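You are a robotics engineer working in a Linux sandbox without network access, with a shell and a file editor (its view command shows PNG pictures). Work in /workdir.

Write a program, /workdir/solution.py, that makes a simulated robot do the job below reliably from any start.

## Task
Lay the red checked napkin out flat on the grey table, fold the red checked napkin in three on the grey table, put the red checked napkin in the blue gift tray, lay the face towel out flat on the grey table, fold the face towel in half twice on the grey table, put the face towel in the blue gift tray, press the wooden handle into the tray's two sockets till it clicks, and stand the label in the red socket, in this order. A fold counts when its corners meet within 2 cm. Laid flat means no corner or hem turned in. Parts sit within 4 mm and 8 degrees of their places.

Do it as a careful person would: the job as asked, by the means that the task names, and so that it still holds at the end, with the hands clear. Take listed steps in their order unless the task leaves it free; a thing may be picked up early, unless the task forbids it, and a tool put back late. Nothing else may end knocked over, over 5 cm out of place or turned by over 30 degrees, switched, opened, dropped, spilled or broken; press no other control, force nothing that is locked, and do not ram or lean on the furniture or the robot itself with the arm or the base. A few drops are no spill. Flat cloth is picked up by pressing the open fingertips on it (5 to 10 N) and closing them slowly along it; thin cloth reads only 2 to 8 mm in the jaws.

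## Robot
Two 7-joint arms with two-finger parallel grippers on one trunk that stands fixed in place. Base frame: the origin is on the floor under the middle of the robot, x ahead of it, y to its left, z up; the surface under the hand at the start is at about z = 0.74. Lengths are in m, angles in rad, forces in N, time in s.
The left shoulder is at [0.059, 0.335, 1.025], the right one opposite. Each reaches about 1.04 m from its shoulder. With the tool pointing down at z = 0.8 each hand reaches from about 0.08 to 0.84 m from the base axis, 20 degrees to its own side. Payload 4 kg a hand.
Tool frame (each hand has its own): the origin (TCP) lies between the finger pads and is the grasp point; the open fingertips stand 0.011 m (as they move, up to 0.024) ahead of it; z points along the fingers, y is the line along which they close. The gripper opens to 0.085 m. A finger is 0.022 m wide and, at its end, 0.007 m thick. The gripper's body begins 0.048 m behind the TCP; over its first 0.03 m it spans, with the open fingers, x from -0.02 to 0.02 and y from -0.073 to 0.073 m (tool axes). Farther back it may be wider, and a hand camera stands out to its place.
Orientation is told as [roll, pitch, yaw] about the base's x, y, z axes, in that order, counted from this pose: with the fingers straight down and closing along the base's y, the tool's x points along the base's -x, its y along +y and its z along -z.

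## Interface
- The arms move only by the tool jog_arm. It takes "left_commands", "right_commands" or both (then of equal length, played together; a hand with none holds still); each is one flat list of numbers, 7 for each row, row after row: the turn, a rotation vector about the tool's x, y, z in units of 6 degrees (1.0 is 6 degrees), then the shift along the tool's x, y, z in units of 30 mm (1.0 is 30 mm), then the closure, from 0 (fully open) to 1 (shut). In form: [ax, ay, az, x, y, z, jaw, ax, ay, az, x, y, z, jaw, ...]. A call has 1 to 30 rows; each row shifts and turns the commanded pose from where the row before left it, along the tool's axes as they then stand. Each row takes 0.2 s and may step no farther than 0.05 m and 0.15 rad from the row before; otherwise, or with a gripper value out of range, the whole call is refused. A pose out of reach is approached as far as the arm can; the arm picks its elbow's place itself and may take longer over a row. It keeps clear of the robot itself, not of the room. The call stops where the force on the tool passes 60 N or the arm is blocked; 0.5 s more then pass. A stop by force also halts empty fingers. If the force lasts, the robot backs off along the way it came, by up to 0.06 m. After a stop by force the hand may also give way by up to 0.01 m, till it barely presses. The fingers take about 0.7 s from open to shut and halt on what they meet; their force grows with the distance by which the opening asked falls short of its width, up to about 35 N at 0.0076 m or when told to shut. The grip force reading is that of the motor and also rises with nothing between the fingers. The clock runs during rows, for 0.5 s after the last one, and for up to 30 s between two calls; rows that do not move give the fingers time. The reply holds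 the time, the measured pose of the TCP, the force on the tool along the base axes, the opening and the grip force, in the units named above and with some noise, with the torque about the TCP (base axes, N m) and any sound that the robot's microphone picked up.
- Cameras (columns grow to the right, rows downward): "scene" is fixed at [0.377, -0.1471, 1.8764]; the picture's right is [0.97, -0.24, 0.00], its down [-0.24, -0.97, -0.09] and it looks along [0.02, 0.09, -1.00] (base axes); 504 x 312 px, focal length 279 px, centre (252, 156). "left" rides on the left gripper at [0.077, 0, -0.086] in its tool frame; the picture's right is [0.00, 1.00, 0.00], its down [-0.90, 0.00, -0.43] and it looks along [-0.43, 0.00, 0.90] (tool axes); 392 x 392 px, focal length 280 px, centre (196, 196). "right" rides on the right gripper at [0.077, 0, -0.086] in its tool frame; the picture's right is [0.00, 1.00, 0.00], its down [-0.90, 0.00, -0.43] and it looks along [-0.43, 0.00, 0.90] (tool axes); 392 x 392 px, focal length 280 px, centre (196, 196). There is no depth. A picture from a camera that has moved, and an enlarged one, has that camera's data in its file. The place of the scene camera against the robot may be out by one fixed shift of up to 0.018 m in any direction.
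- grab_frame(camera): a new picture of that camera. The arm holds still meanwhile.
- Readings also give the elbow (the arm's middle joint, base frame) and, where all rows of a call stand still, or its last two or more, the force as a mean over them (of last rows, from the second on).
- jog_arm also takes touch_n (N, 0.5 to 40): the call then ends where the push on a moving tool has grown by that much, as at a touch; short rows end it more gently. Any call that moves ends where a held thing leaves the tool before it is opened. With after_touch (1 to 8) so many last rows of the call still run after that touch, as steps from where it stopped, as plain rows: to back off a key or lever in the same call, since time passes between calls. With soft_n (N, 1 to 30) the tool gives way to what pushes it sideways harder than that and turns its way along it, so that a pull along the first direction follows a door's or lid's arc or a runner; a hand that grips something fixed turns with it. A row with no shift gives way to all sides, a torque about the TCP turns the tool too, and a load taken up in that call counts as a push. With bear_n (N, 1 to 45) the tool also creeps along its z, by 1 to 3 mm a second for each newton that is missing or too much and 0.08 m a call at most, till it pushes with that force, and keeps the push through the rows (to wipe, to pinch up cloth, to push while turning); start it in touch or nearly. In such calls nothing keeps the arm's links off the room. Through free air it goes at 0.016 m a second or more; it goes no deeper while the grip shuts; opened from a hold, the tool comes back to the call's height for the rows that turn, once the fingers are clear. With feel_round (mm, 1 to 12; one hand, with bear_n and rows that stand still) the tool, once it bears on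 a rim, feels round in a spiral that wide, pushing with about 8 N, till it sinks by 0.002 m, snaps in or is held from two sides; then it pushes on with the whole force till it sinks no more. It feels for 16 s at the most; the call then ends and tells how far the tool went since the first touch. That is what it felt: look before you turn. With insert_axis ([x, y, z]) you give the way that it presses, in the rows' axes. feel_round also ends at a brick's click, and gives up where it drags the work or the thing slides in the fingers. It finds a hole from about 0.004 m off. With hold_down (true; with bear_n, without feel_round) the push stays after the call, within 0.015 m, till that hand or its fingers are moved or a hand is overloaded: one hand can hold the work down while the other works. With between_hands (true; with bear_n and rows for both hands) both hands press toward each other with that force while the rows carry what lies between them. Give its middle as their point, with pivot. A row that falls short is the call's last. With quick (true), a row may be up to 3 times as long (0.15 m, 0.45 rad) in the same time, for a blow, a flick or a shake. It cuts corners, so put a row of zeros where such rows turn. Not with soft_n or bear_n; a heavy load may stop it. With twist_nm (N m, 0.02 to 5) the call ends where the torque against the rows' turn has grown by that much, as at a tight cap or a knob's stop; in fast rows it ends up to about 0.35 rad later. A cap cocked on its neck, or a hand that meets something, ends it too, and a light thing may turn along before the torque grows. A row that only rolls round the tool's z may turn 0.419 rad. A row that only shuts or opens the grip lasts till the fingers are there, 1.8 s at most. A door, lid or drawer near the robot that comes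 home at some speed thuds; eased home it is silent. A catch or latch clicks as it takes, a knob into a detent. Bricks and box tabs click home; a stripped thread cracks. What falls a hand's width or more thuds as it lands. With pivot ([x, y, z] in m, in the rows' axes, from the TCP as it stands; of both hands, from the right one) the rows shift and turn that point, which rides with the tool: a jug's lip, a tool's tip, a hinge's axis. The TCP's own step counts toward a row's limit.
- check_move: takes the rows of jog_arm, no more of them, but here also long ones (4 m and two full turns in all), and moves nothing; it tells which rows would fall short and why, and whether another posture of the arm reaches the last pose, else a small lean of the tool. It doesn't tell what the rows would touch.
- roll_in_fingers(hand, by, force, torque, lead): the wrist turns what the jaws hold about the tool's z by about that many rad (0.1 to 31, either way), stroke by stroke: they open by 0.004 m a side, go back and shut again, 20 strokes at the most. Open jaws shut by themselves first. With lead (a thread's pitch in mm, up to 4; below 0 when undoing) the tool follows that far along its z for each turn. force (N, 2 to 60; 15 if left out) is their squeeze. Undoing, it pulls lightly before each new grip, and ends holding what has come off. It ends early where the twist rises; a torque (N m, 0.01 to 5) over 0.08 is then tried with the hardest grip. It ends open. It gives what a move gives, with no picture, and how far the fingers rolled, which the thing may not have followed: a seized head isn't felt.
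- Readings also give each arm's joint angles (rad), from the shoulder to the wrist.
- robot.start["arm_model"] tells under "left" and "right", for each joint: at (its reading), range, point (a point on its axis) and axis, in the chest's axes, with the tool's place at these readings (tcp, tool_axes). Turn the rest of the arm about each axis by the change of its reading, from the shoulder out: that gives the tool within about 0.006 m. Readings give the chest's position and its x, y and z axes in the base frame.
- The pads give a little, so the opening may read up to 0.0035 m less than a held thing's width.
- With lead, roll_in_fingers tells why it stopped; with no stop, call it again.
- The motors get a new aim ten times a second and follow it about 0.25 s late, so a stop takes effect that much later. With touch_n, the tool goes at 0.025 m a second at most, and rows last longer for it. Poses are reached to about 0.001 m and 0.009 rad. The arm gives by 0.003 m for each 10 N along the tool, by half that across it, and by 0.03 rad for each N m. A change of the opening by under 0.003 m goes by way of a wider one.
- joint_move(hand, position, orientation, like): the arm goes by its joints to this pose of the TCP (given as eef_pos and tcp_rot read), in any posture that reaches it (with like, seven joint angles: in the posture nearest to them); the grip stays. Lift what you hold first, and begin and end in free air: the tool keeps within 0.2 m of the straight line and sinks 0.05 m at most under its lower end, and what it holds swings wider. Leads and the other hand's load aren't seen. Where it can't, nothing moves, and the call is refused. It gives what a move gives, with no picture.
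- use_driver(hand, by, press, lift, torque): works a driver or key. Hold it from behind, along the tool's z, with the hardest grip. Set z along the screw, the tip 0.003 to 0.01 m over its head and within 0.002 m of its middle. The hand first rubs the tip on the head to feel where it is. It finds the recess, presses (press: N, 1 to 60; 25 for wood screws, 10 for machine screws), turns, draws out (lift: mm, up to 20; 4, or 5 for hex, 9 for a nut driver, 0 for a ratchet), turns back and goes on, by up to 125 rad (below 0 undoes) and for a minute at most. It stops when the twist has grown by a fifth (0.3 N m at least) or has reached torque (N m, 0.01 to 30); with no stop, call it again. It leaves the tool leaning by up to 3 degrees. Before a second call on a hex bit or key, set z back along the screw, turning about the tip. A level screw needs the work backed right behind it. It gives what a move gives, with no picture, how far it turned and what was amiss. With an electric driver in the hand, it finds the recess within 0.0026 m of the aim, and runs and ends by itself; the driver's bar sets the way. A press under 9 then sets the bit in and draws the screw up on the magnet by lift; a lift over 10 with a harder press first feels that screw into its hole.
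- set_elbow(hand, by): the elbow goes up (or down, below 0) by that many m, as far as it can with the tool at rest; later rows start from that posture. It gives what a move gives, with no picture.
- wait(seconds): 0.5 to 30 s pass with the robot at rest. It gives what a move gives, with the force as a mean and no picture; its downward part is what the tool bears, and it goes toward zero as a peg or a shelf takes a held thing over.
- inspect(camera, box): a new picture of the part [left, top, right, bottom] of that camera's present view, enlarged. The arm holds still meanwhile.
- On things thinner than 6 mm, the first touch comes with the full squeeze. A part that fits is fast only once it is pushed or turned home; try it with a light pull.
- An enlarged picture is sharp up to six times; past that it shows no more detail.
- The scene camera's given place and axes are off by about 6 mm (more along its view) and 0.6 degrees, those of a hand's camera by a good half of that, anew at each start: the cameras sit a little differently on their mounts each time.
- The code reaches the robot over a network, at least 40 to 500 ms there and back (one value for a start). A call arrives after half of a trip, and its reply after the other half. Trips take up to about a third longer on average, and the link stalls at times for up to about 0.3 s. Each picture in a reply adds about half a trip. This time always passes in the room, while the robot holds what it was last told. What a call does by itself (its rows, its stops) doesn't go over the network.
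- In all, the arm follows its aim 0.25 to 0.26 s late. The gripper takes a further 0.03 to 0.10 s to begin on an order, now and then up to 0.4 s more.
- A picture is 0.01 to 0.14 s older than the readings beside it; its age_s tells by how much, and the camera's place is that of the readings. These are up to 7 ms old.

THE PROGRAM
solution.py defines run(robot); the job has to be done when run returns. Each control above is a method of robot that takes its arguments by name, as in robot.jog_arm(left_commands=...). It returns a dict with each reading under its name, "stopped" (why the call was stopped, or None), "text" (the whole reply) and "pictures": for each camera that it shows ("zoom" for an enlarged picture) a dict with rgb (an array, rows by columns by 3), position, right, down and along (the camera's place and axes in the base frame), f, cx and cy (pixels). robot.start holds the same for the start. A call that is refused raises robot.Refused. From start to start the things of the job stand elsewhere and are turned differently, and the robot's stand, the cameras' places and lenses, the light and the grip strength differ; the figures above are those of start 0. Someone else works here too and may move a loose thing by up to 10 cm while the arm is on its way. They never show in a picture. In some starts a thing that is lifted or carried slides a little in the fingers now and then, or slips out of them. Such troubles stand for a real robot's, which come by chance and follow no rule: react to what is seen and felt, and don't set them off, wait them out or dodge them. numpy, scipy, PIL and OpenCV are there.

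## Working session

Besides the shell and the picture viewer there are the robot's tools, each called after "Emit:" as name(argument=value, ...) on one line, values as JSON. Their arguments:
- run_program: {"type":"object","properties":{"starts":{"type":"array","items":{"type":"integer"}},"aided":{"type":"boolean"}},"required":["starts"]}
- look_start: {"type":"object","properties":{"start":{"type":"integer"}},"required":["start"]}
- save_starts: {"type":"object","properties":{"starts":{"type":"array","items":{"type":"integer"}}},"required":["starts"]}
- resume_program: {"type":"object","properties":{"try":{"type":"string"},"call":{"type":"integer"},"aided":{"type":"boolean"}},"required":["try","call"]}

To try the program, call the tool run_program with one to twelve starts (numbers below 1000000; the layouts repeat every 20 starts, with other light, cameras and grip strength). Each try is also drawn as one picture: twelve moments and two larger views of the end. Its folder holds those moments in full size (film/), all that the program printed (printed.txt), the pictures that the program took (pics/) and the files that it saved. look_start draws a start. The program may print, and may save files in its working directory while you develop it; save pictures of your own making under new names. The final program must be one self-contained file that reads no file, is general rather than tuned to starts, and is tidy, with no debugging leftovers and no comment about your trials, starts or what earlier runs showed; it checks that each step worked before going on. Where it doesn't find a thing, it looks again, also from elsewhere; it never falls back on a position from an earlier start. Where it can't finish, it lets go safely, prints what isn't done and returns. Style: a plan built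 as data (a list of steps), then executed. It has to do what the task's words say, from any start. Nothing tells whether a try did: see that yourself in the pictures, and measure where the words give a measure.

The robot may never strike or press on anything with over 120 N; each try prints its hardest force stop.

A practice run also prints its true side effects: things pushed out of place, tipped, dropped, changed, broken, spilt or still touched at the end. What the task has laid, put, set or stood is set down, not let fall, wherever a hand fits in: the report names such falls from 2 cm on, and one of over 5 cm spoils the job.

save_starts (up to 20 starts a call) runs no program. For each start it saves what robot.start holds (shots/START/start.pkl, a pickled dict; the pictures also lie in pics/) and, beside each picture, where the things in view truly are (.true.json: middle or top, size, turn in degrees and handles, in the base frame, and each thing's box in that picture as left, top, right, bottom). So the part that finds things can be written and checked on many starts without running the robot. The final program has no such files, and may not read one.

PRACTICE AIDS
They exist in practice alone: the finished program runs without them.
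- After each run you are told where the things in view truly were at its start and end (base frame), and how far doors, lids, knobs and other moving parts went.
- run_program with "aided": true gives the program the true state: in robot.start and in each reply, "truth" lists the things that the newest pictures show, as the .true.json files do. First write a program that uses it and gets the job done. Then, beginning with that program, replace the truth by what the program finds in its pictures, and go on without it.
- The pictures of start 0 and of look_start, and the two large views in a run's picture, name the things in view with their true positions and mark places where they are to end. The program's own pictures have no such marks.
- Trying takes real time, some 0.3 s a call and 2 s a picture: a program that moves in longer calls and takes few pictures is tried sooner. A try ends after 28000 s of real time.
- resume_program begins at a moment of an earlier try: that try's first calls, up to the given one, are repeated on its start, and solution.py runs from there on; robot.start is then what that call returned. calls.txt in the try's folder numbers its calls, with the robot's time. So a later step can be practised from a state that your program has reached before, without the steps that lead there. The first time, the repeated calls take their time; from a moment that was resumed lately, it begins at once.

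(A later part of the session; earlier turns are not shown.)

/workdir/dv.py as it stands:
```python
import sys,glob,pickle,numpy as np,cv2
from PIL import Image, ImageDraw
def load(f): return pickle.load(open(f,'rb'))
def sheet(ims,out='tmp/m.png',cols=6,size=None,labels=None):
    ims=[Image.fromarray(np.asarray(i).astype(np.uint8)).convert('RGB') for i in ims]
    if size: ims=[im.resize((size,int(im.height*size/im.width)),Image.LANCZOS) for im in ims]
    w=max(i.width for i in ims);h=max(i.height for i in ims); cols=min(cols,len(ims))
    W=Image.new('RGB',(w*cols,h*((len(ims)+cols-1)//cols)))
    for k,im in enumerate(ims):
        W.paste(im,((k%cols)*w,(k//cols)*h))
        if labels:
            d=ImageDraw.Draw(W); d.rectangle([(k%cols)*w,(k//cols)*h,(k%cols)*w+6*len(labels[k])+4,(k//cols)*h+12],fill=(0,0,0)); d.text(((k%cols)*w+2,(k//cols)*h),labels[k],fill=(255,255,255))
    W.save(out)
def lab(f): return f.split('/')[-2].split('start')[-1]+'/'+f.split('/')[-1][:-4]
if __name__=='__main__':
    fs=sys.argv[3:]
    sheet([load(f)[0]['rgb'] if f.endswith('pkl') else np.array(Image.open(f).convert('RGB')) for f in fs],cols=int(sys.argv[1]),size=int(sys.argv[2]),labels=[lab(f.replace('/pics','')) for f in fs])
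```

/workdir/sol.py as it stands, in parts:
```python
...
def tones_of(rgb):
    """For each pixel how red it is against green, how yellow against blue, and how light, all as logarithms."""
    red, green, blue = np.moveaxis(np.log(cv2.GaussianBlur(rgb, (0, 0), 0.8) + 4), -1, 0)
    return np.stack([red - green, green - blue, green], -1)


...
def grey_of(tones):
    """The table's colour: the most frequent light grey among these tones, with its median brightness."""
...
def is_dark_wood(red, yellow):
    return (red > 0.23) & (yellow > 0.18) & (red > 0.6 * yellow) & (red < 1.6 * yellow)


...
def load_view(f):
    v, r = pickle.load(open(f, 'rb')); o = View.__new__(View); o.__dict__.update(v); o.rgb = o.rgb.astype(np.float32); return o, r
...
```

View /workdir/tmp/m1.png

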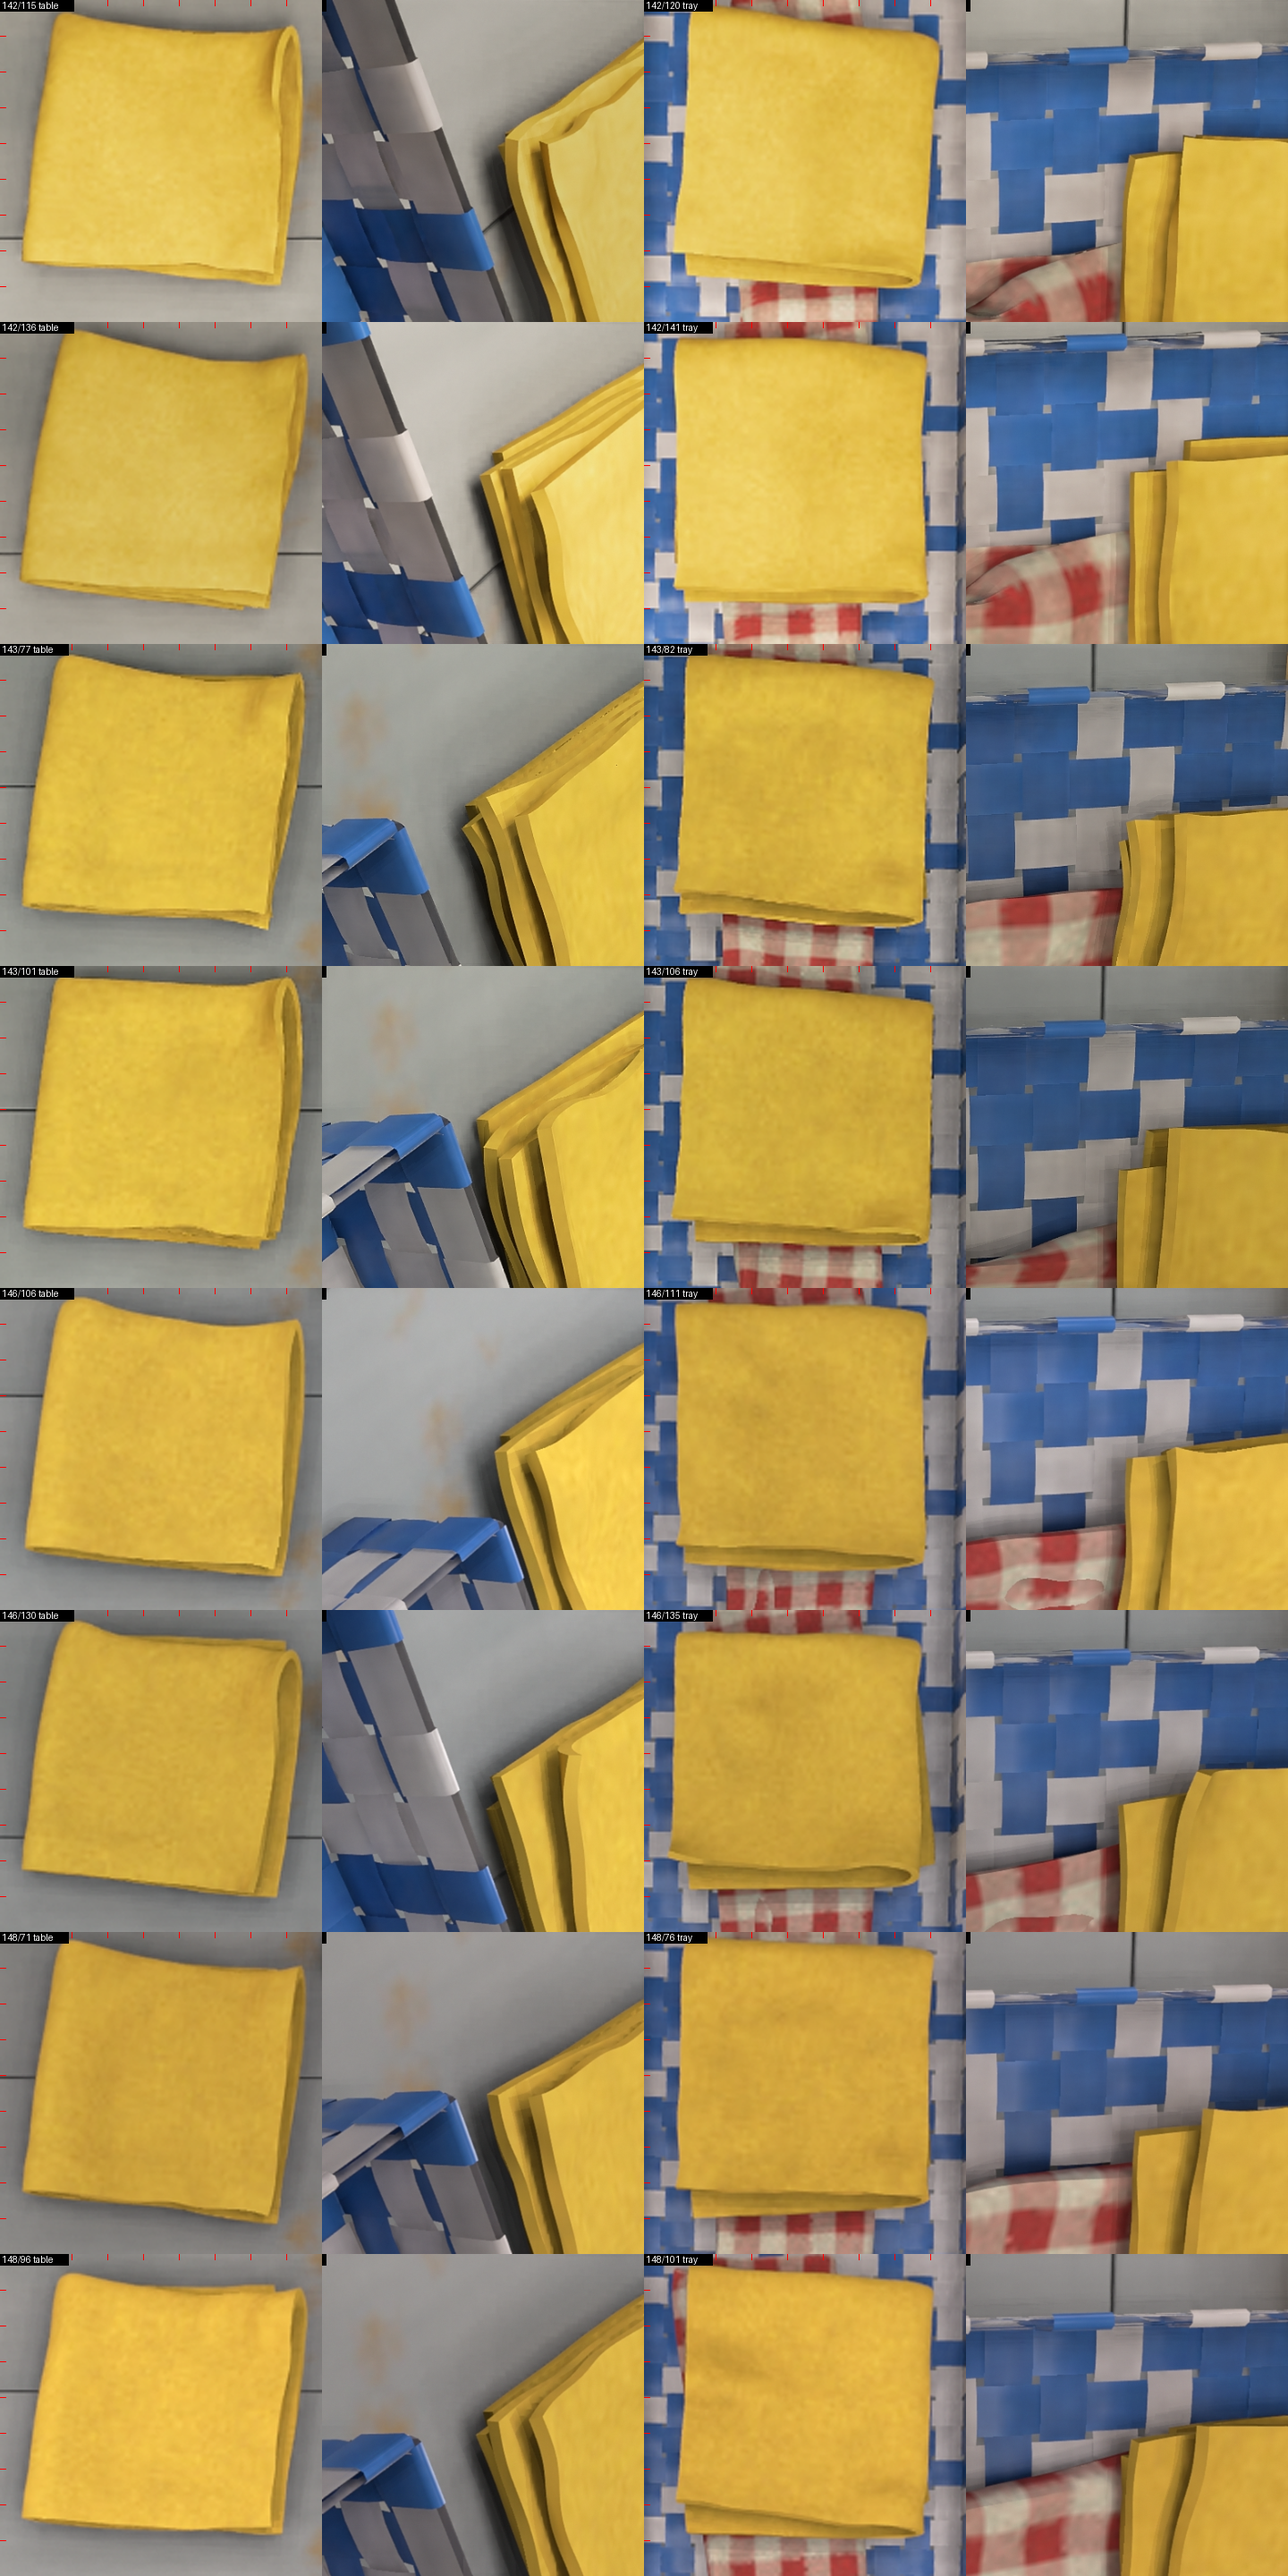

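View /workdir/tmp/m2.png

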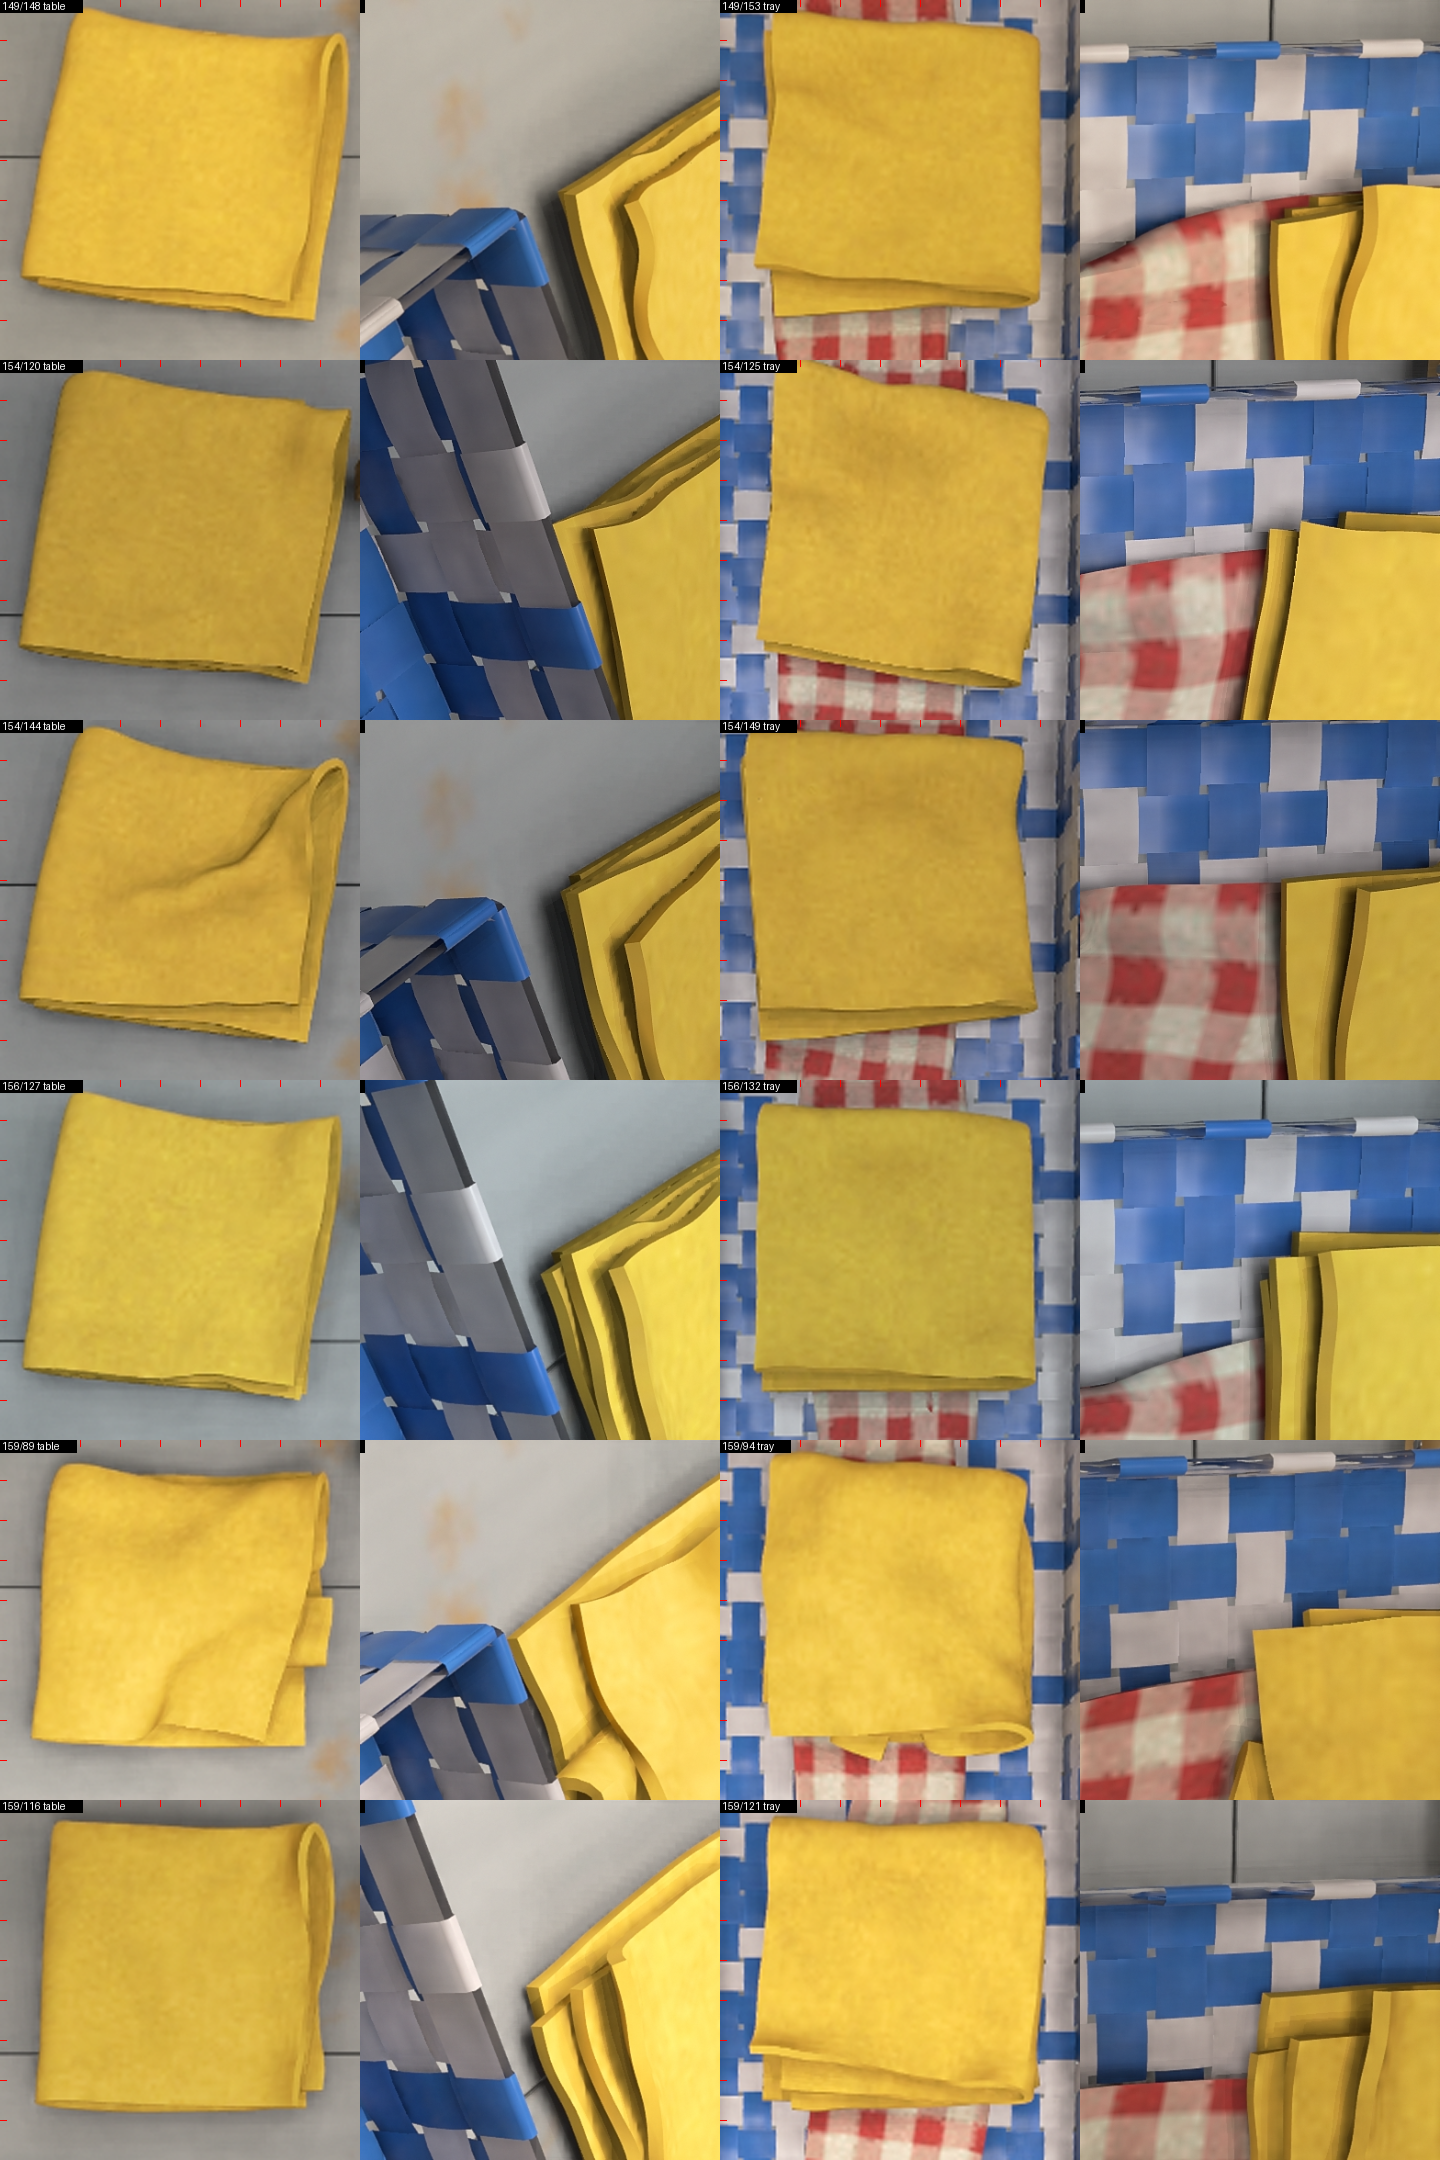

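```bash
cd /workdir; ls runs/030_start153 | head -20; ls runs/030_start153/film; tail -12 runs/030_start153/log.txt | cut -c1-250; tail -12 runs/030_start140/log.txt | cut -c1-250; python3 - <<'E'
import json
t=json.load(open('/workdir/shots/0/pics/000_scene.true.json'))
for x in (t['things'] if isinstance(t,dict) else t):
    if x['name'] in('tray handle','label','trimmings holder','gift tray'): print(x)
E
grep -l "slipped out" runs/*/log.txt | while read f; do grep -H "handle slipped\|label slipped" $f; done
```

```text
calls.txt
film
film.png
log.txt
o_029.png
o_031.png
o_033.png
o_035.png
o_037.png
o_039.png
o_041.png
o_043.png
o_045.png
o_047.png
o_049.png
o_052.png
o_054.png
o_058.png
o_064.png
o_071.png
00_0s.png
01_72s.png
02_122s.png
03_178s.png
04_253s.png
05_356s.png
06_558s.png
07_765s.png
08_1003s.png
09_1174s.png
10_1373s.png
11_1558s.png
 6059 block [0.6118, -0.1121] -90.4363 0.3093 0.0487
 6059 cmp trimmings holder [0.6118, -0.1121] no truth
 6062 straightened left t 1524.8 p [0.42, 0.4, 1.08, 0.798, 0.096, -0.002] err [0.0, 0.0, 0.0, 0.0, 0.0, 0.0] F [-0.9, 0.0, 0.5] open 0.085 q [-0.7, 0.2, -0.6, 1.5, 0.1, 1.5, 2.4]  
 6066 straightened right t 1529.0 p [0.42, -0.45, 1.08, -0.8, 0.101, 0.003] err [0.0, 0.0, 0.0, 0.0, 0.0, 0.0] F [-0.2, 0.5, 0.2] open 0.0847 q [-0.8, 0.3, -0.6, 1.5, 0.1, 1.5, 2.5]  
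 6075 gripped right t 1537.5 p [0.612, -0.113, 0.764, -1.576, -0.002, -0.003] err [0.1, -0.7, -1.1, 2.4, -2.0, -3.0] F [-0.5, 0.6, 0.1] open 0.0502 q [0.2, 1.0, -0.4, 1.3, 0.4, 1.0, 1.0]  
 6081 slid right t 1540.2 p [0.563, -0.079, 0.764, -1.896, -0.002, -0.004] err [-0.2, -0.5, -0.9, 1.9, -2.0, -4.0] F [0.9, -0.5, 0.0] open 0.0502 q [0.3, 0.9, -0.3, 1.4, 0.3, 0.9, 0.6]  
 6093 block [0.5631, -0.0781] -108.7351 0.3097 0.0487
 6093 cmp trimmings holder [0.5631, -0.0781] no truth
 6093 #step 1548 slide the mats back to their places
 6099 cmp woven table mat [0.3936, 0.1958] no truth
 6099 cmp woven table mat [0.6171, 0.2075] no truth
 6099 #step 1552 take the hands clear
 5988 block [0.6109, -0.1105] -89.6844 0.3097 0.0498
 5988 cmp trimmings holder [0.6105, -0.1105] no truth
 5991 straightened left t 1433.3 p [0.421, 0.4, 1.08, 0.798, 0.101, 0.002] err [0.0, 0.0, 0.0, 0.0, 0.0, 0.0] F [0.3, 0.1, -0.1] open 0.0848 q [-0.7, 0.3, -0.7, 1.5, 0.1, 1.5, 2.4]  
 5996 straightened right t 1437.1 p [0.419, -0.451, 1.08, -0.801, 0.098, 0.002] err [0.0, 0.0, 0.0, 0.0, 0.0, 0.0] F [-0.9, -0.9, -0.2] open 0.0855 q [-0.8, 0.3, -0.6, 1.5, 0.1, 1.5, 2.5]  
 6006 gripped right t 1445.1 p [0.609, -0.11, 0.765, -1.56, 0.004, -0.002] err [-1.5, 0.7, -0.8, 5.3, 4.0, -2.0] F [-0.9, 0.2, 0.4] open 0.05 q [0.2, 1.0, -0.4, 1.3, 0.4, 0.9, 1.0]  
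 6010 slid right t 1447.3 p [0.617, -0.067, 0.765, -1.321, 0.002, 0.0] err [-0.8, 1.0, -0.7, -0.6, 2.0, 0.0] F [0.6, -0.2, -0.7] open 0.05 q [0.3, 1.1, -0.4, 1.1, 0.4, 1.0, 1.1]  
 6020 block [0.6185, -0.068] -76.0907 0.3108 0.0492
 6020 cmp trimmings holder [0.6185, -0.068] no truth
 6020 #step 1454 slide the mats back to their places
 6026 cmp woven table mat [0.3964, 0.2141] no truth
 6026 cmp woven table mat [0.6259, 0.255] no truth
 6026 #step 1458 take the hands clear
{'name': 'label', 'centre': [0.584, 0.062, 0.79], 'size': [0.05, 0.005, 0.09], 'yaw': -76.0, 'tilt': 2, 'foot_top_z': [0.744, 0.836], 'box': [285, 112, 293, 125]}
{'name': 'tray handle', 'centre': [0.62, -0.093, 0.819], 'size': [0.235, 0.007, 0.147], 'yaw': -76.0, 'tilt': 3, 'foot_top_z': [0.745, 0.892], 'box': [291, 128, 323, 182]}
{'name': 'trimmings holder', 'centre': [0.617, -0.069, 0.752], 'size': [0.313, 0.05, 0.024], 'yaw': -76.0, 'tilt': 0, 'foot_top_z': [0.74, 0.764], 'box': [278, 114, 327, 187]}
{'name': 'gift tray', 'centre': [0.492, -0.415, 0.769], 'size': [0.246, 0.37, 0.058], 'yaw': -90.0, 'tilt': 0, 'foot_top_z': [0.74, 0.797], 'box': [249, 207, 349, 281]}
runs/030_start140/log.txt: 5902 #failed the wooden handle slipped out of the fingers
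runs/030_start153/log.txt: 5969 #failed the wooden handle slipped out of the fingers
```

```bash
cd /workdir; for k in 140 153; do grep -B9 -A2 "handle slipped" runs/030_start$k/log.txt | cut -c1-200; grep -n "" runs/030_start$k/calls.txt | tail -32 | head -12 | cut -c1-150; done; ls runs/030_start153/v*.pkl | tail -14; ls runs/030_start140/v*.pkl | tail -14; ls runs | sed 's/_.*//' | uniq -c | tail -14; for r in 022 023 024 025 026 027 028 029; do echo $r $(grep -l "stand the label" runs/${r}_*/log.txt 2>/dev/null| wc -l) $(grep -l "wooden handle" runs/${r}_*/log.txt 2>/dev/null| wc -l); done
```

```text
 5844 cmp gift tray [0.5001, -0.4116] no truth
 5848 socket 466 110 [0.4975, -0.5221] [0.4981, -0.5217] [0.4982, -0.522]
 5852 socket 486 108 [0.5005, -0.3006] [0.5009, -0.301] [0.502, -0.3011]
 5857 block [0.6188, -0.1117] -89.8138 0.3121 0.0645
 5857 cmp trimmings holder [0.611, -0.1117] no truth
 5867 gripped right t 1351.6 p [0.612, -0.137, 0.886, -1.567, -0.002, 0.0] err [1.0, -1.1, 0.0, 0.5, -2.0, 0.0] F [-0.9, -0.8, 1.1] open 0.0068 q [0.1, 0.9, -0.6, 1.2, 0.4, 1.2, 0.9]  
 5870 lifted right t 1353.4 p [0.612, -0.136, 0.921, -1.567, -0.002, 0.002] err [1.1, -0.6, -0.1, 0.5, -2.0, 2.0] F [-0.4, 0.3, -1.3] open 0.0068 q [0.1, 0.8, -0.6, 1.1, 0.4, 1.3, 1.0]  
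 5895 gauge [[-108.6084, 1.1019, 138.9605], [112.5555, 0.7831, 137.8826]] [[0.0059, 0.001, -1.0], [0.0006, -0.0032, -1.0]]
 5902 STOP stopped in row 8 (right hand): the held thing left the tool; the comma [] {'right': [0.502, -0.184, 0.977, -1.588, -0.012, 0.002]}
 5902 #failed the wooden handle slipped out of the fingers
 5905 #step 1371 press the wooden handle into the tray's sockets
 5905 drift right [-0.86, 3.14, -0.8, 4.0, 3.0, -4.0]
731:731 1409.8 s jog_arm
732:732 1413.0 s jog_arm
733:733 1413.1 s grab_frame
734:734 1413.5 s inspect
735:735 1417.2 s jog_arm
736:736 1419.8 s jog_arm
737:737 1422.2 s jog_arm
738:738 1423.3 s jog_arm
739:739 1424.9 s jog_arm
740:740 1425.7 s jog_arm
741:741 1426.5 s jog_arm
742:742 1429.7 s jog_arm
 5932 block [0.4989, -0.4129] 179.0939 0.3524 0.1948
 5932 cmp gift tray [0.4989, -0.4129] no truth
 5938 socket 431 94 [0.4971, -0.5239] [0.4976, -0.5234] [0.4971, -0.5234]
 5943 socket 455 114 [0.5001, -0.3023] [0.5001, -0.3028] [0.5006, -0.3024]
 5949 block [0.6171, -0.1125] -90.5756 0.3103 0.0589
 5949 cmp trimmings holder [0.6122, -0.1124] no truth
 5959 gripped right t 1449.6 p [0.612, -0.136, 0.886, -1.58, 0.005, -0.005] err [0.2, 0.8, 0.2, 0.8, 5.0, -5.0] F [-1.1, 0.1, 0.0] open 0.0067 q [0.1, 0.9, -0.6, 1.2, 0.4, 1.2, 0.9]  
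 5963 lifted right t 1451.6 p [0.612, -0.136, 0.922, -1.58, 0.005, -0.005] err [0.2, 0.5, 0.6, 0.8, 5.0, -5.0] F [0.0, 0.1, 0.2] open 0.0067 q [0.1, 0.8, -0.6, 1.1, 0.4, 1.3, 1.0]  
 5969 STOP stopped in row 11 (right hand): the held thing left the tool; the comm [] {'right': [0.44, -0.096, 0.925, -1.572, 0.004, -0.005]}
 5969 #failed the wooden handle slipped out of the fingers
 5972 #step 1458 press the wooden handle into the tray's sockets
 5979 block [0.4989, -0.413] 179.0932 0.3524 0.1952
773:773 1500.0 s jog_arm
774:774 1503.3 s jog_arm
775:775 1503.5 s grab_frame
776:776 1504.1 s inspect
777:777 1508.1 s jog_arm
778:778 1510.8 s jog_arm
779:779 1513.2 s jog_arm
780:780 1514.5 s jog_arm
781:781 1516.3 s jog_arm
782:782 1517.2 s jog_arm
783:783 1518.2 s jog_arm
784:784 1521.5 s jog_arm
runs/030_start153/v147.pkl
runs/030_start153/v148.pkl
runs/030_start153/v149.pkl
runs/030_start153/v150.pkl
runs/030_start153/v151.pkl
runs/030_start153/v152.pkl
runs/030_start153/v153.pkl
runs/030_start153/v154.pkl
runs/030_start153/v155.pkl
runs/030_start153/v156.pkl
runs/030_start153/v157.pkl
runs/030_start153/v158.pkl
runs/030_start153/v159.pkl
runs/030_start153/v160.pkl
runs/030_start140/v144.pkl
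runs/030_start140/v145.pkl
runs/030_start140/v146.pkl
runs/030_start140/v147.pkl
runs/030_start140/v148.pkl
runs/030_start140/v149.pkl
runs/030_start140/v150.pkl
runs/030_start140/v151.pkl
runs/030_start140/v152.pkl
runs/030_start140/v153.pkl
runs/030_start140/v154.pkl
runs/030_start140/v155.pkl
runs/030_start140/v156.pkl
runs/030_start140/v157.pkl
     12 017
      4 018
     12 019
      3 020
     12 021
      6 022
     12 023
     12 024
     12 025
      6 026
      6 027
      8 028
     12 029
     12 030
022 0 0
023 0 0
024 0 0
025 0 0
026 0 0
027 0 6
028 2 7
029 8 10
```

```bash
cd /workdir; cat lv.py | head -20; python3 lv.py 030 4 392 153:148,149,150,151,153,154 140:142,143,145,146,147,148; cp tmp/m.png tmp/m1.png; grep -n "stand the label" -A14 runs/030_start143/log.txt | cut -c1-160; ls runs/030_start143/v*.pkl | tail -22 | tr '\n' ' '
```

```text
import sys,pickle,numpy as np
from dv import sheet
run,cols,size=sys.argv[1],int(sys.argv[2]),int(sys.argv[3]); ims=[];labs=[]
for a in sys.argv[4:]:
    k,ns=a.split(':')
    for n in ns.split(','):
        ims.append(pickle.load(open(f'runs/{run}_start{k}/v{int(n):03d}.pkl','rb'))[0]['rgb']); labs.append(f'{k}/{n}')
sheet(ims,cols=cols,size=size,labels=labs)
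428: 4897 #step 1067 stand the label in the red socket
429- 4897 drift right [-1.54, -2.915, -5.17, 0.0, 0.0, -3.0]
430- 4904 block [0.5025, -0.4091] 178.9291 0.3532 0.1948
431- 4904 cmp gift tray [0.5025, -0.4091] no truth
432- 4904 drift right [0.9849, 4.1501, 0.4, 1.7963, -1.0, 6.0]
433- 4907 socket 263 22 [0.3175, -0.4058] [0.3176, -0.4062] [0.3175, -0.4056]
434- 4913 block [0.6104, -0.109] -89.0719 0.3105 0.0494
435- 4913 cmp trimmings holder [0.6102, -0.109] no truth
436- 4921 gripped right t 1085.5 p [0.606, 0.023, 0.826, -1.551, -0.002, -0.004] err [-1.5, -2.6, -0.4, 3.6, -2.0, -4.0] F [0.1, -0.4, -0.2] open 0.0045 q [0.4,
437- 4923 lifted right t 1087.3 p [0.607, 0.023, 0.86, -1.551, -0.002, -0.004] err [-1.3, -3.3, -1.5, 3.6, -2.0, -4.0] F [-0.4, -0.3, -0.9] open 0.0045 q [0.4, 
438- 4936 gauge [[3.6586, 0.232, 77.5945]] [[0.0619, -0.0127, -0.998]]
439- 4946 miss [0.0626, -0.2798, 9.2583] -0.0047
440- 4961 depth 0.0208 [0.0, -0.4, 0.5]
441- 4964 pressed 4 0.0209 [-0.3, 0.3, 4.7]
442- 4967 drift left [-0.8663, 0.6615, -3.1185, -2.0, -0.0646, -3.3841]
runs/030_start143/v115.pkl runs/030_start143/v116.pkl runs/030_start143/v117.pkl runs/030_start143/v118.pkl runs/030_start143/v119.pkl runs/030_start143/v120.pkl runs/030_start143/v121.pkl runs/030_start143/v122.pkl runs/030_start143/v123.pkl runs/030_start143/v124.pkl runs/030_start143/v125.pkl runs/030_start143/v126.pkl runs/030_start143/v127.pkl runs/030_start143/v128.pkl runs/030_start143/v129.pkl runs/030_start143/v130.pkl runs/030_start143/v131.pkl runs/030_start143/v132.pkl runs/030_start143/v133.pkl runs/030_start143/v134.pkl runs/030_start143/v135.pkl runs/030_start143/v136.pkl 
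```

View /workdir/tmp/m1.png

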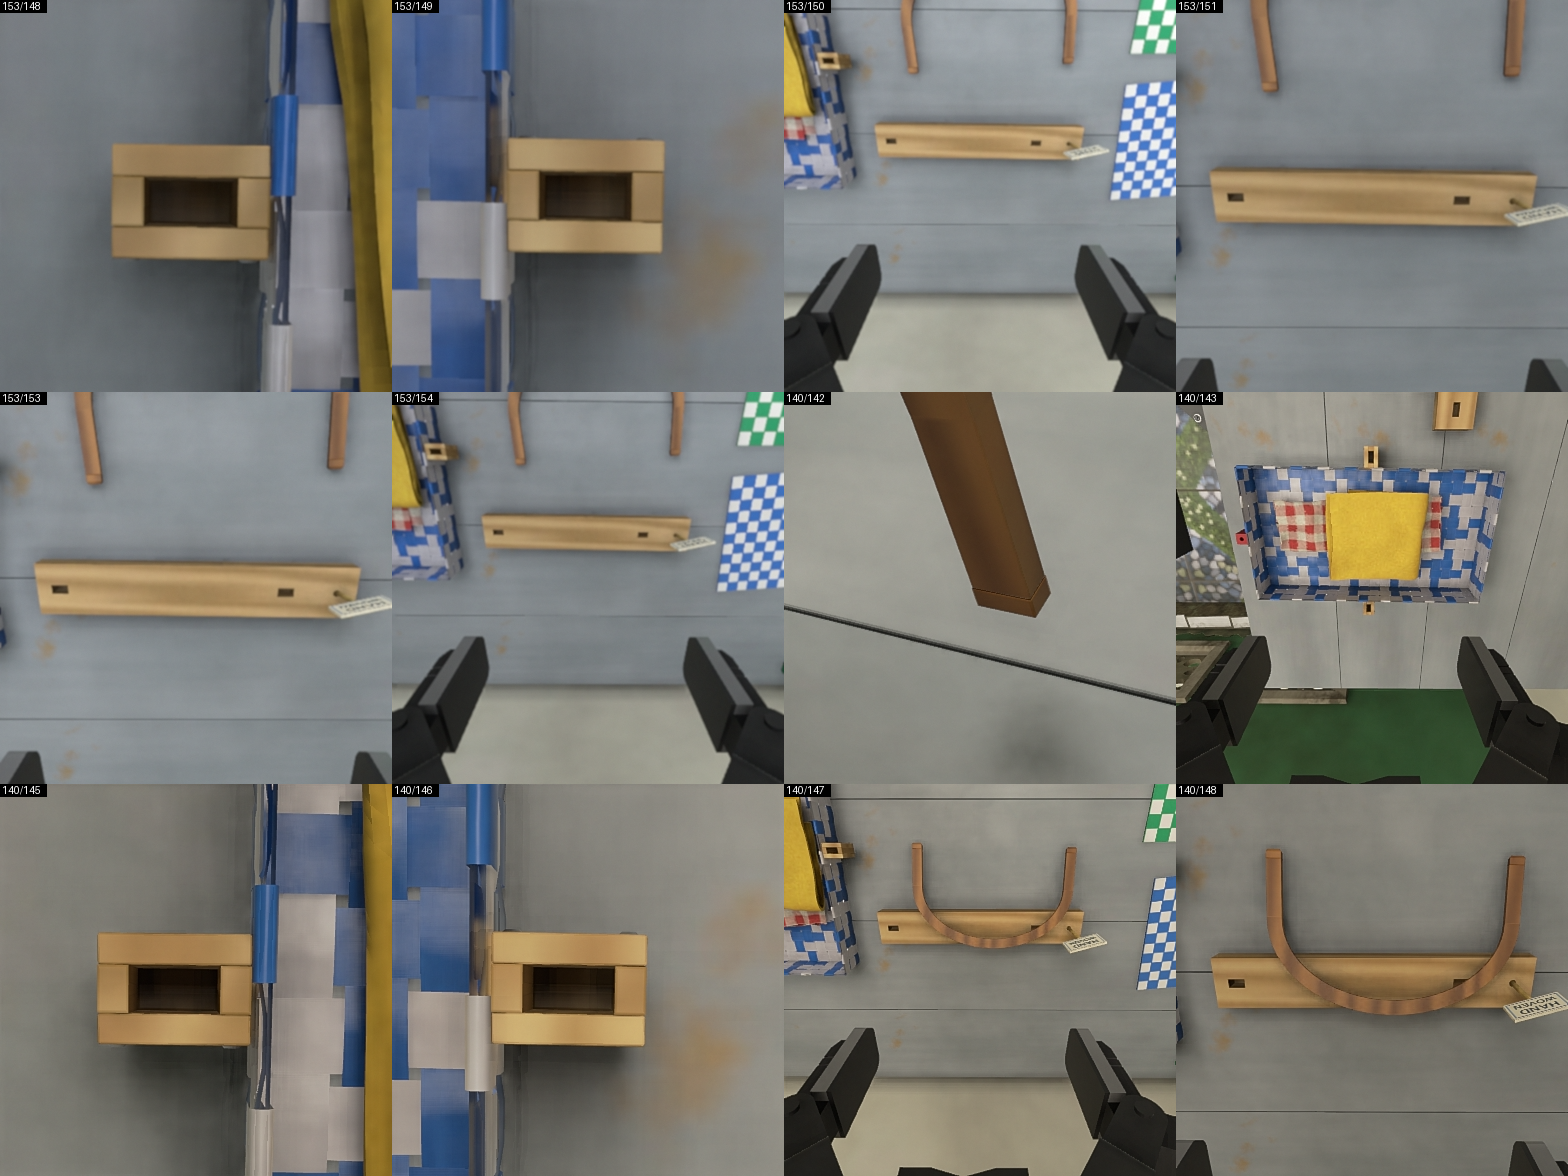

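```bash
cd /workdir; python3 lv.py 030 4 392 143:125,126,127,128,129,130,131,132; cp tmp/m.png tmp/m1.png; ls runs/030_start143/film; python3 - <<'E'
from sol import *
for f,pts in (('runs/030_start140/v148.pkl',None),):
    v,r=load_view(f)
    t=tones_of(v.rgb); red,yel,l=np.moveaxis(t-grey_of(t[v.free>0]),-1,0)
    m=is_dark_wood(red,yel)
    print(m.sum())
    cv2.imwrite('tmp/m2.png',cv2.resize(np.hstack([v.rgb[...,::-1].astype(np.uint8),np.dstack([m*255]*3).astype(np.uint8)]),None,fx=2,fy=2))
E
```

```text
00_0s.png
01_65s.png
02_91s.png
03_146s.png
04_212s.png
05_269s.png
06_379s.png
07_478s.png
08_658s.png
09_913s.png
10_1012s.png
11_1154s.png
11235
```

View /workdir/tmp/m1.png

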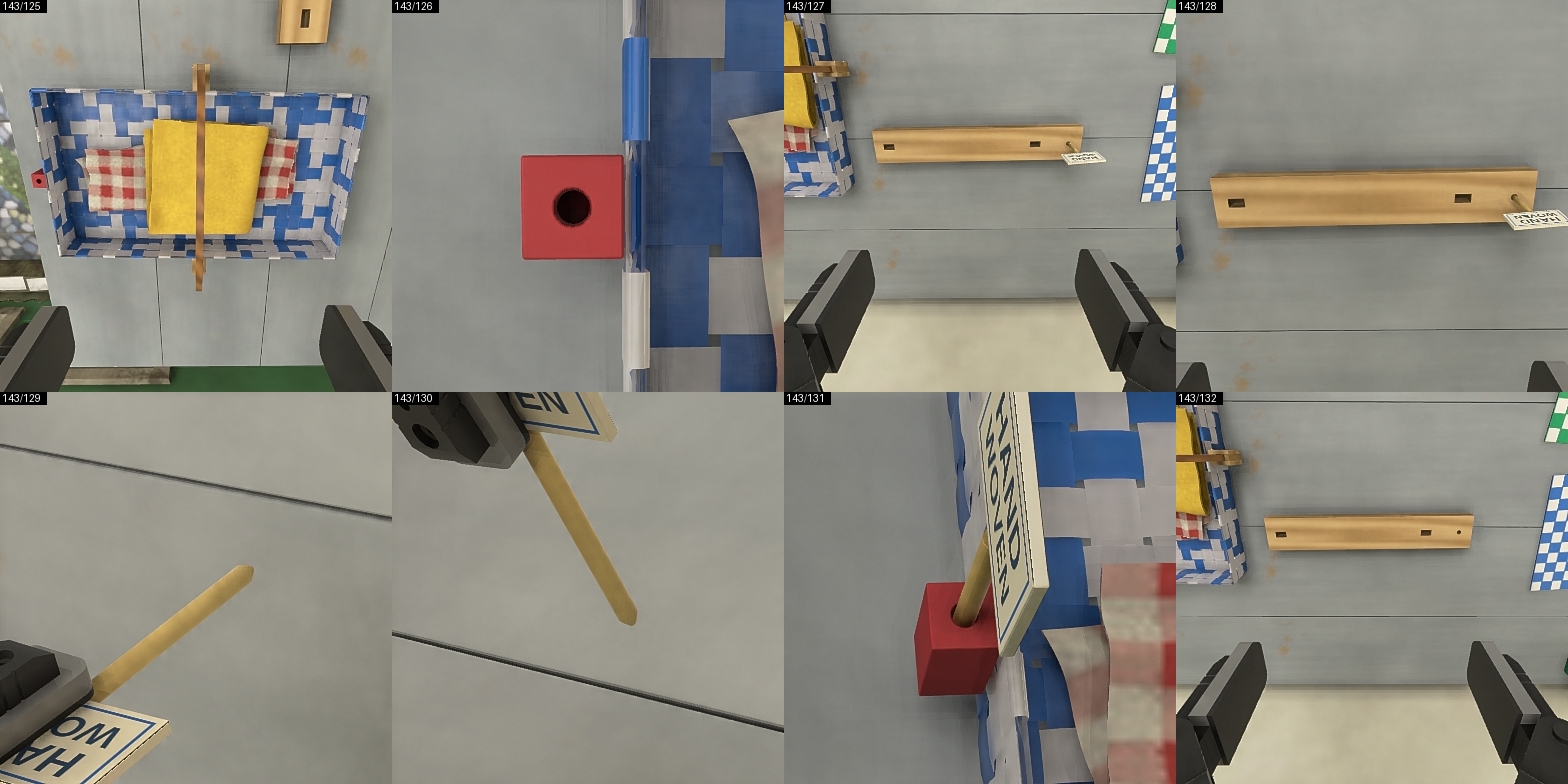

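View /workdir/tmp/m2.png

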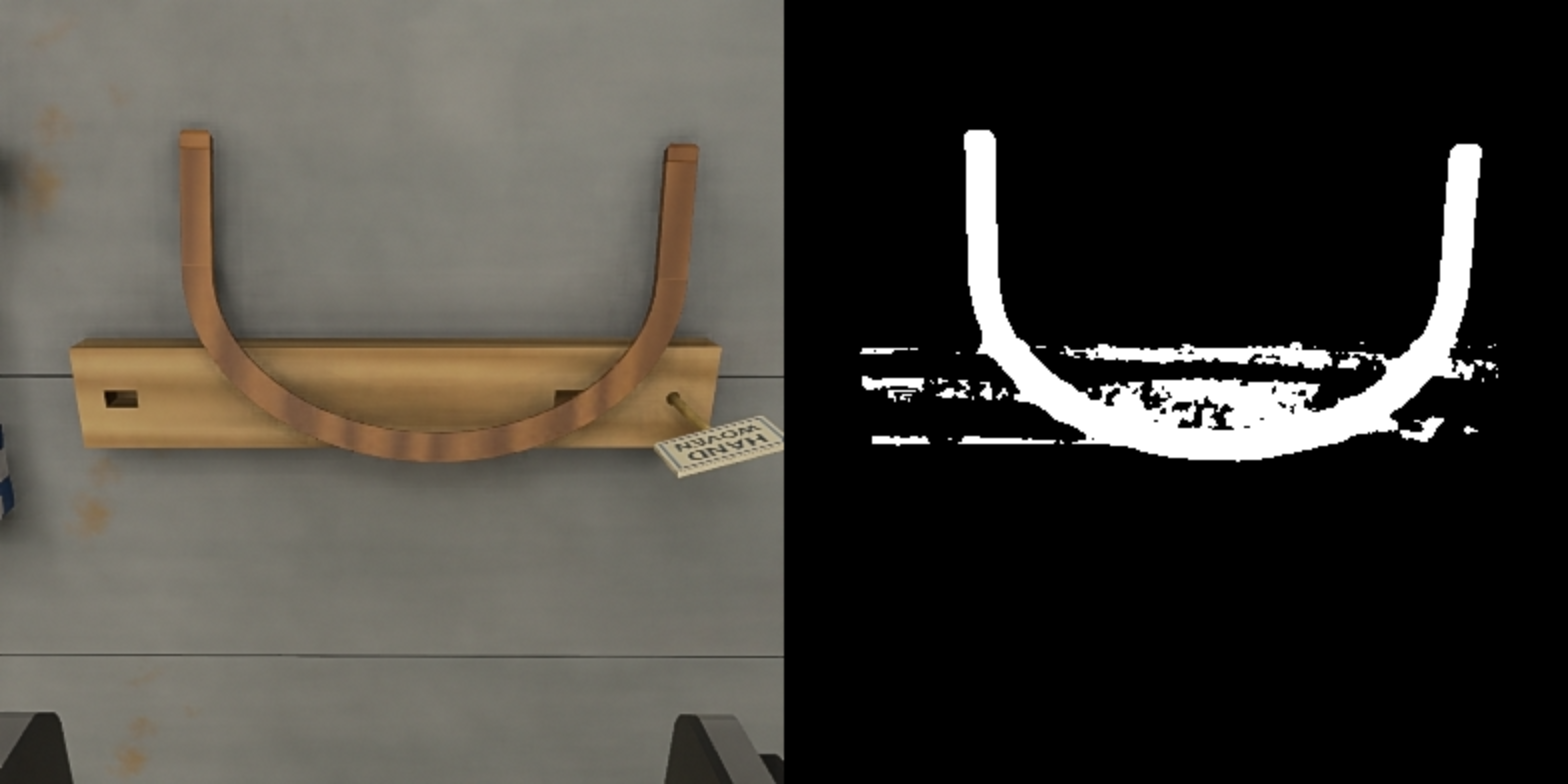

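```bash
cd /workdir; python3 t29.py 030 H 142 143 146 148 149 154 156 159; python3 -c "
from PIL import Image; print(Image.open('tmp/m.png').size)"; grep -h "^ *[0-9]* \(lifted\|shut\)" runs/030_start143/log.txt | tail -12 | cut -c1-190
```

```text
(1734, 1956)
 4357 shut left t 901.6 p [0.582, -0.017, 0.768, 1.558, -0.002, -0.002] err [0.1, -0.1, 2.2, 0.0, 0.0, 0.0] F [0.6, -0.5, 7.5] open 0.0036 q [0.6, 1.0, 0.1, 1.1, -0.1, 1.0, 1.0]  
 4357 shut right t 901.6 p [0.579, -0.262, 0.768, -1.578, 0.005, 0.007] err [0.3, -0.1, 2.6, 0.0, 0.0, 0.0] F [2.3, -0.9, 8.6] open 0.0063 q [-0.2, 0.9, -0.5, 1.6, 0.6, 0.8, 1.0]  
 4363 lifted left t 902.5 p [0.576, -0.016, 0.775, 1.556, -0.005, 0.007] err [-2.3, 1.1, -2.7, -2.0, -3.0, 9.0] F [0.6, 0.0, 0.0] open 0.0032 q [0.6, 1.0, 0.1, 1.1, -0.0, 1.0, 1.0]  
 4363 lifted right t 902.5 p [0.572, -0.261, 0.775, -1.578, 0.005, -0.002] err [-3.5, 0.7, -2.6, 0.0, 0.0, -9.0] F [0.3, 0.3, -0.1] open 0.006 q [-0.2, 0.9, -0.5, 1.6, 0.6, 0.8, 1.0]  
 4459 shut left t 924.4 p [0.366, -0.042, 0.769, -0.056, 0.0, -0.133] err [0.2, 0.4, 2.9, 0.0, 0.0, 0.0] F [1.1, 2.9, 9.7] open 0.0062 q [0.7, 0.7, -0.2, 1.8, 0.1, 0.5, 2.3]  
 4459 shut right t 924.4 p [0.481, -0.046, 0.769, -3.197, -0.154, 0.129] err [-0.2, 0.3, 2.7, 0.0, 0.0, 0.0] F [-1.2, 1.7, 9.1] open 0.0078 q [0.4, 0.9, -0.3, 1.4, 0.3, 1.1, -0.8]  
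 4470 lifted left t 925.4 p [0.366, -0.046, 0.775, -0.058, 0.007, -0.131] err [-0.5, -0.3, -3.5, -2.0, 7.0, 2.0] F [0.2, 0.4, 1.6] open 0.006 q [0.7, 0.7, -0.2, 1.8, 0.1, 0.5, 2.3]  
 4470 lifted right t 925.4 p [0.479, -0.053, 0.775, -3.201, -0.157, 0.134] err [-2.2, -3.0, -2.9, -4.0, -3.0, 5.0] F [-0.3, -0.1, 0.4] open 0.0078 q [0.4, 0.9, -0.3, 1.4, 0.3, 1.1, -0.8]  
 4582 shut right t 953.2 p [0.432, -0.16, 0.772, -0.12, -0.005, -0.25] err [0.1, 0.4, 2.5, 0.0, 0.0, 0.0] F [0.6, 2.9, 8.4] open 0.0115 q [-0.0, 1.0, -1.0, 1.8, 1.1, 1.2, 1.6]  
 4589 lifted right t 954.2 p [0.432, -0.164, 0.78, -0.12, -0.005, -0.251] err [-0.0, -1.2, -1.5, 0.0, 0.0, -1.0] F [0.5, 0.1, 0.6] open 0.0113 q [-0.0, 1.0, -1.0, 1.8, 1.0, 1.2, 1.6]  
 4829 lifted right t 1034.7 p [0.61, -0.135, 0.922, -1.555, 0.002, -0.001] err [-1.5, -1.7, 0.6, -0.8, 2.0, -1.0] F [1.0, 0.4, -0.2] open 0.0069 q [0.1, 0.8, -0.6, 1.1, 0.4, 1.3, 1.0]  
 4923 lifted right t 1087.3 p [0.607, 0.023, 0.86, -1.551, -0.002, -0.004] err [-1.3, -3.3, -1.5, 3.6, -2.0, -4.0] F [-0.4, -0.3, -0.9] open 0.0045 q [0.4, 1.0, -0.5, 0.9, 0.5, 1.3, 0.8]  
```

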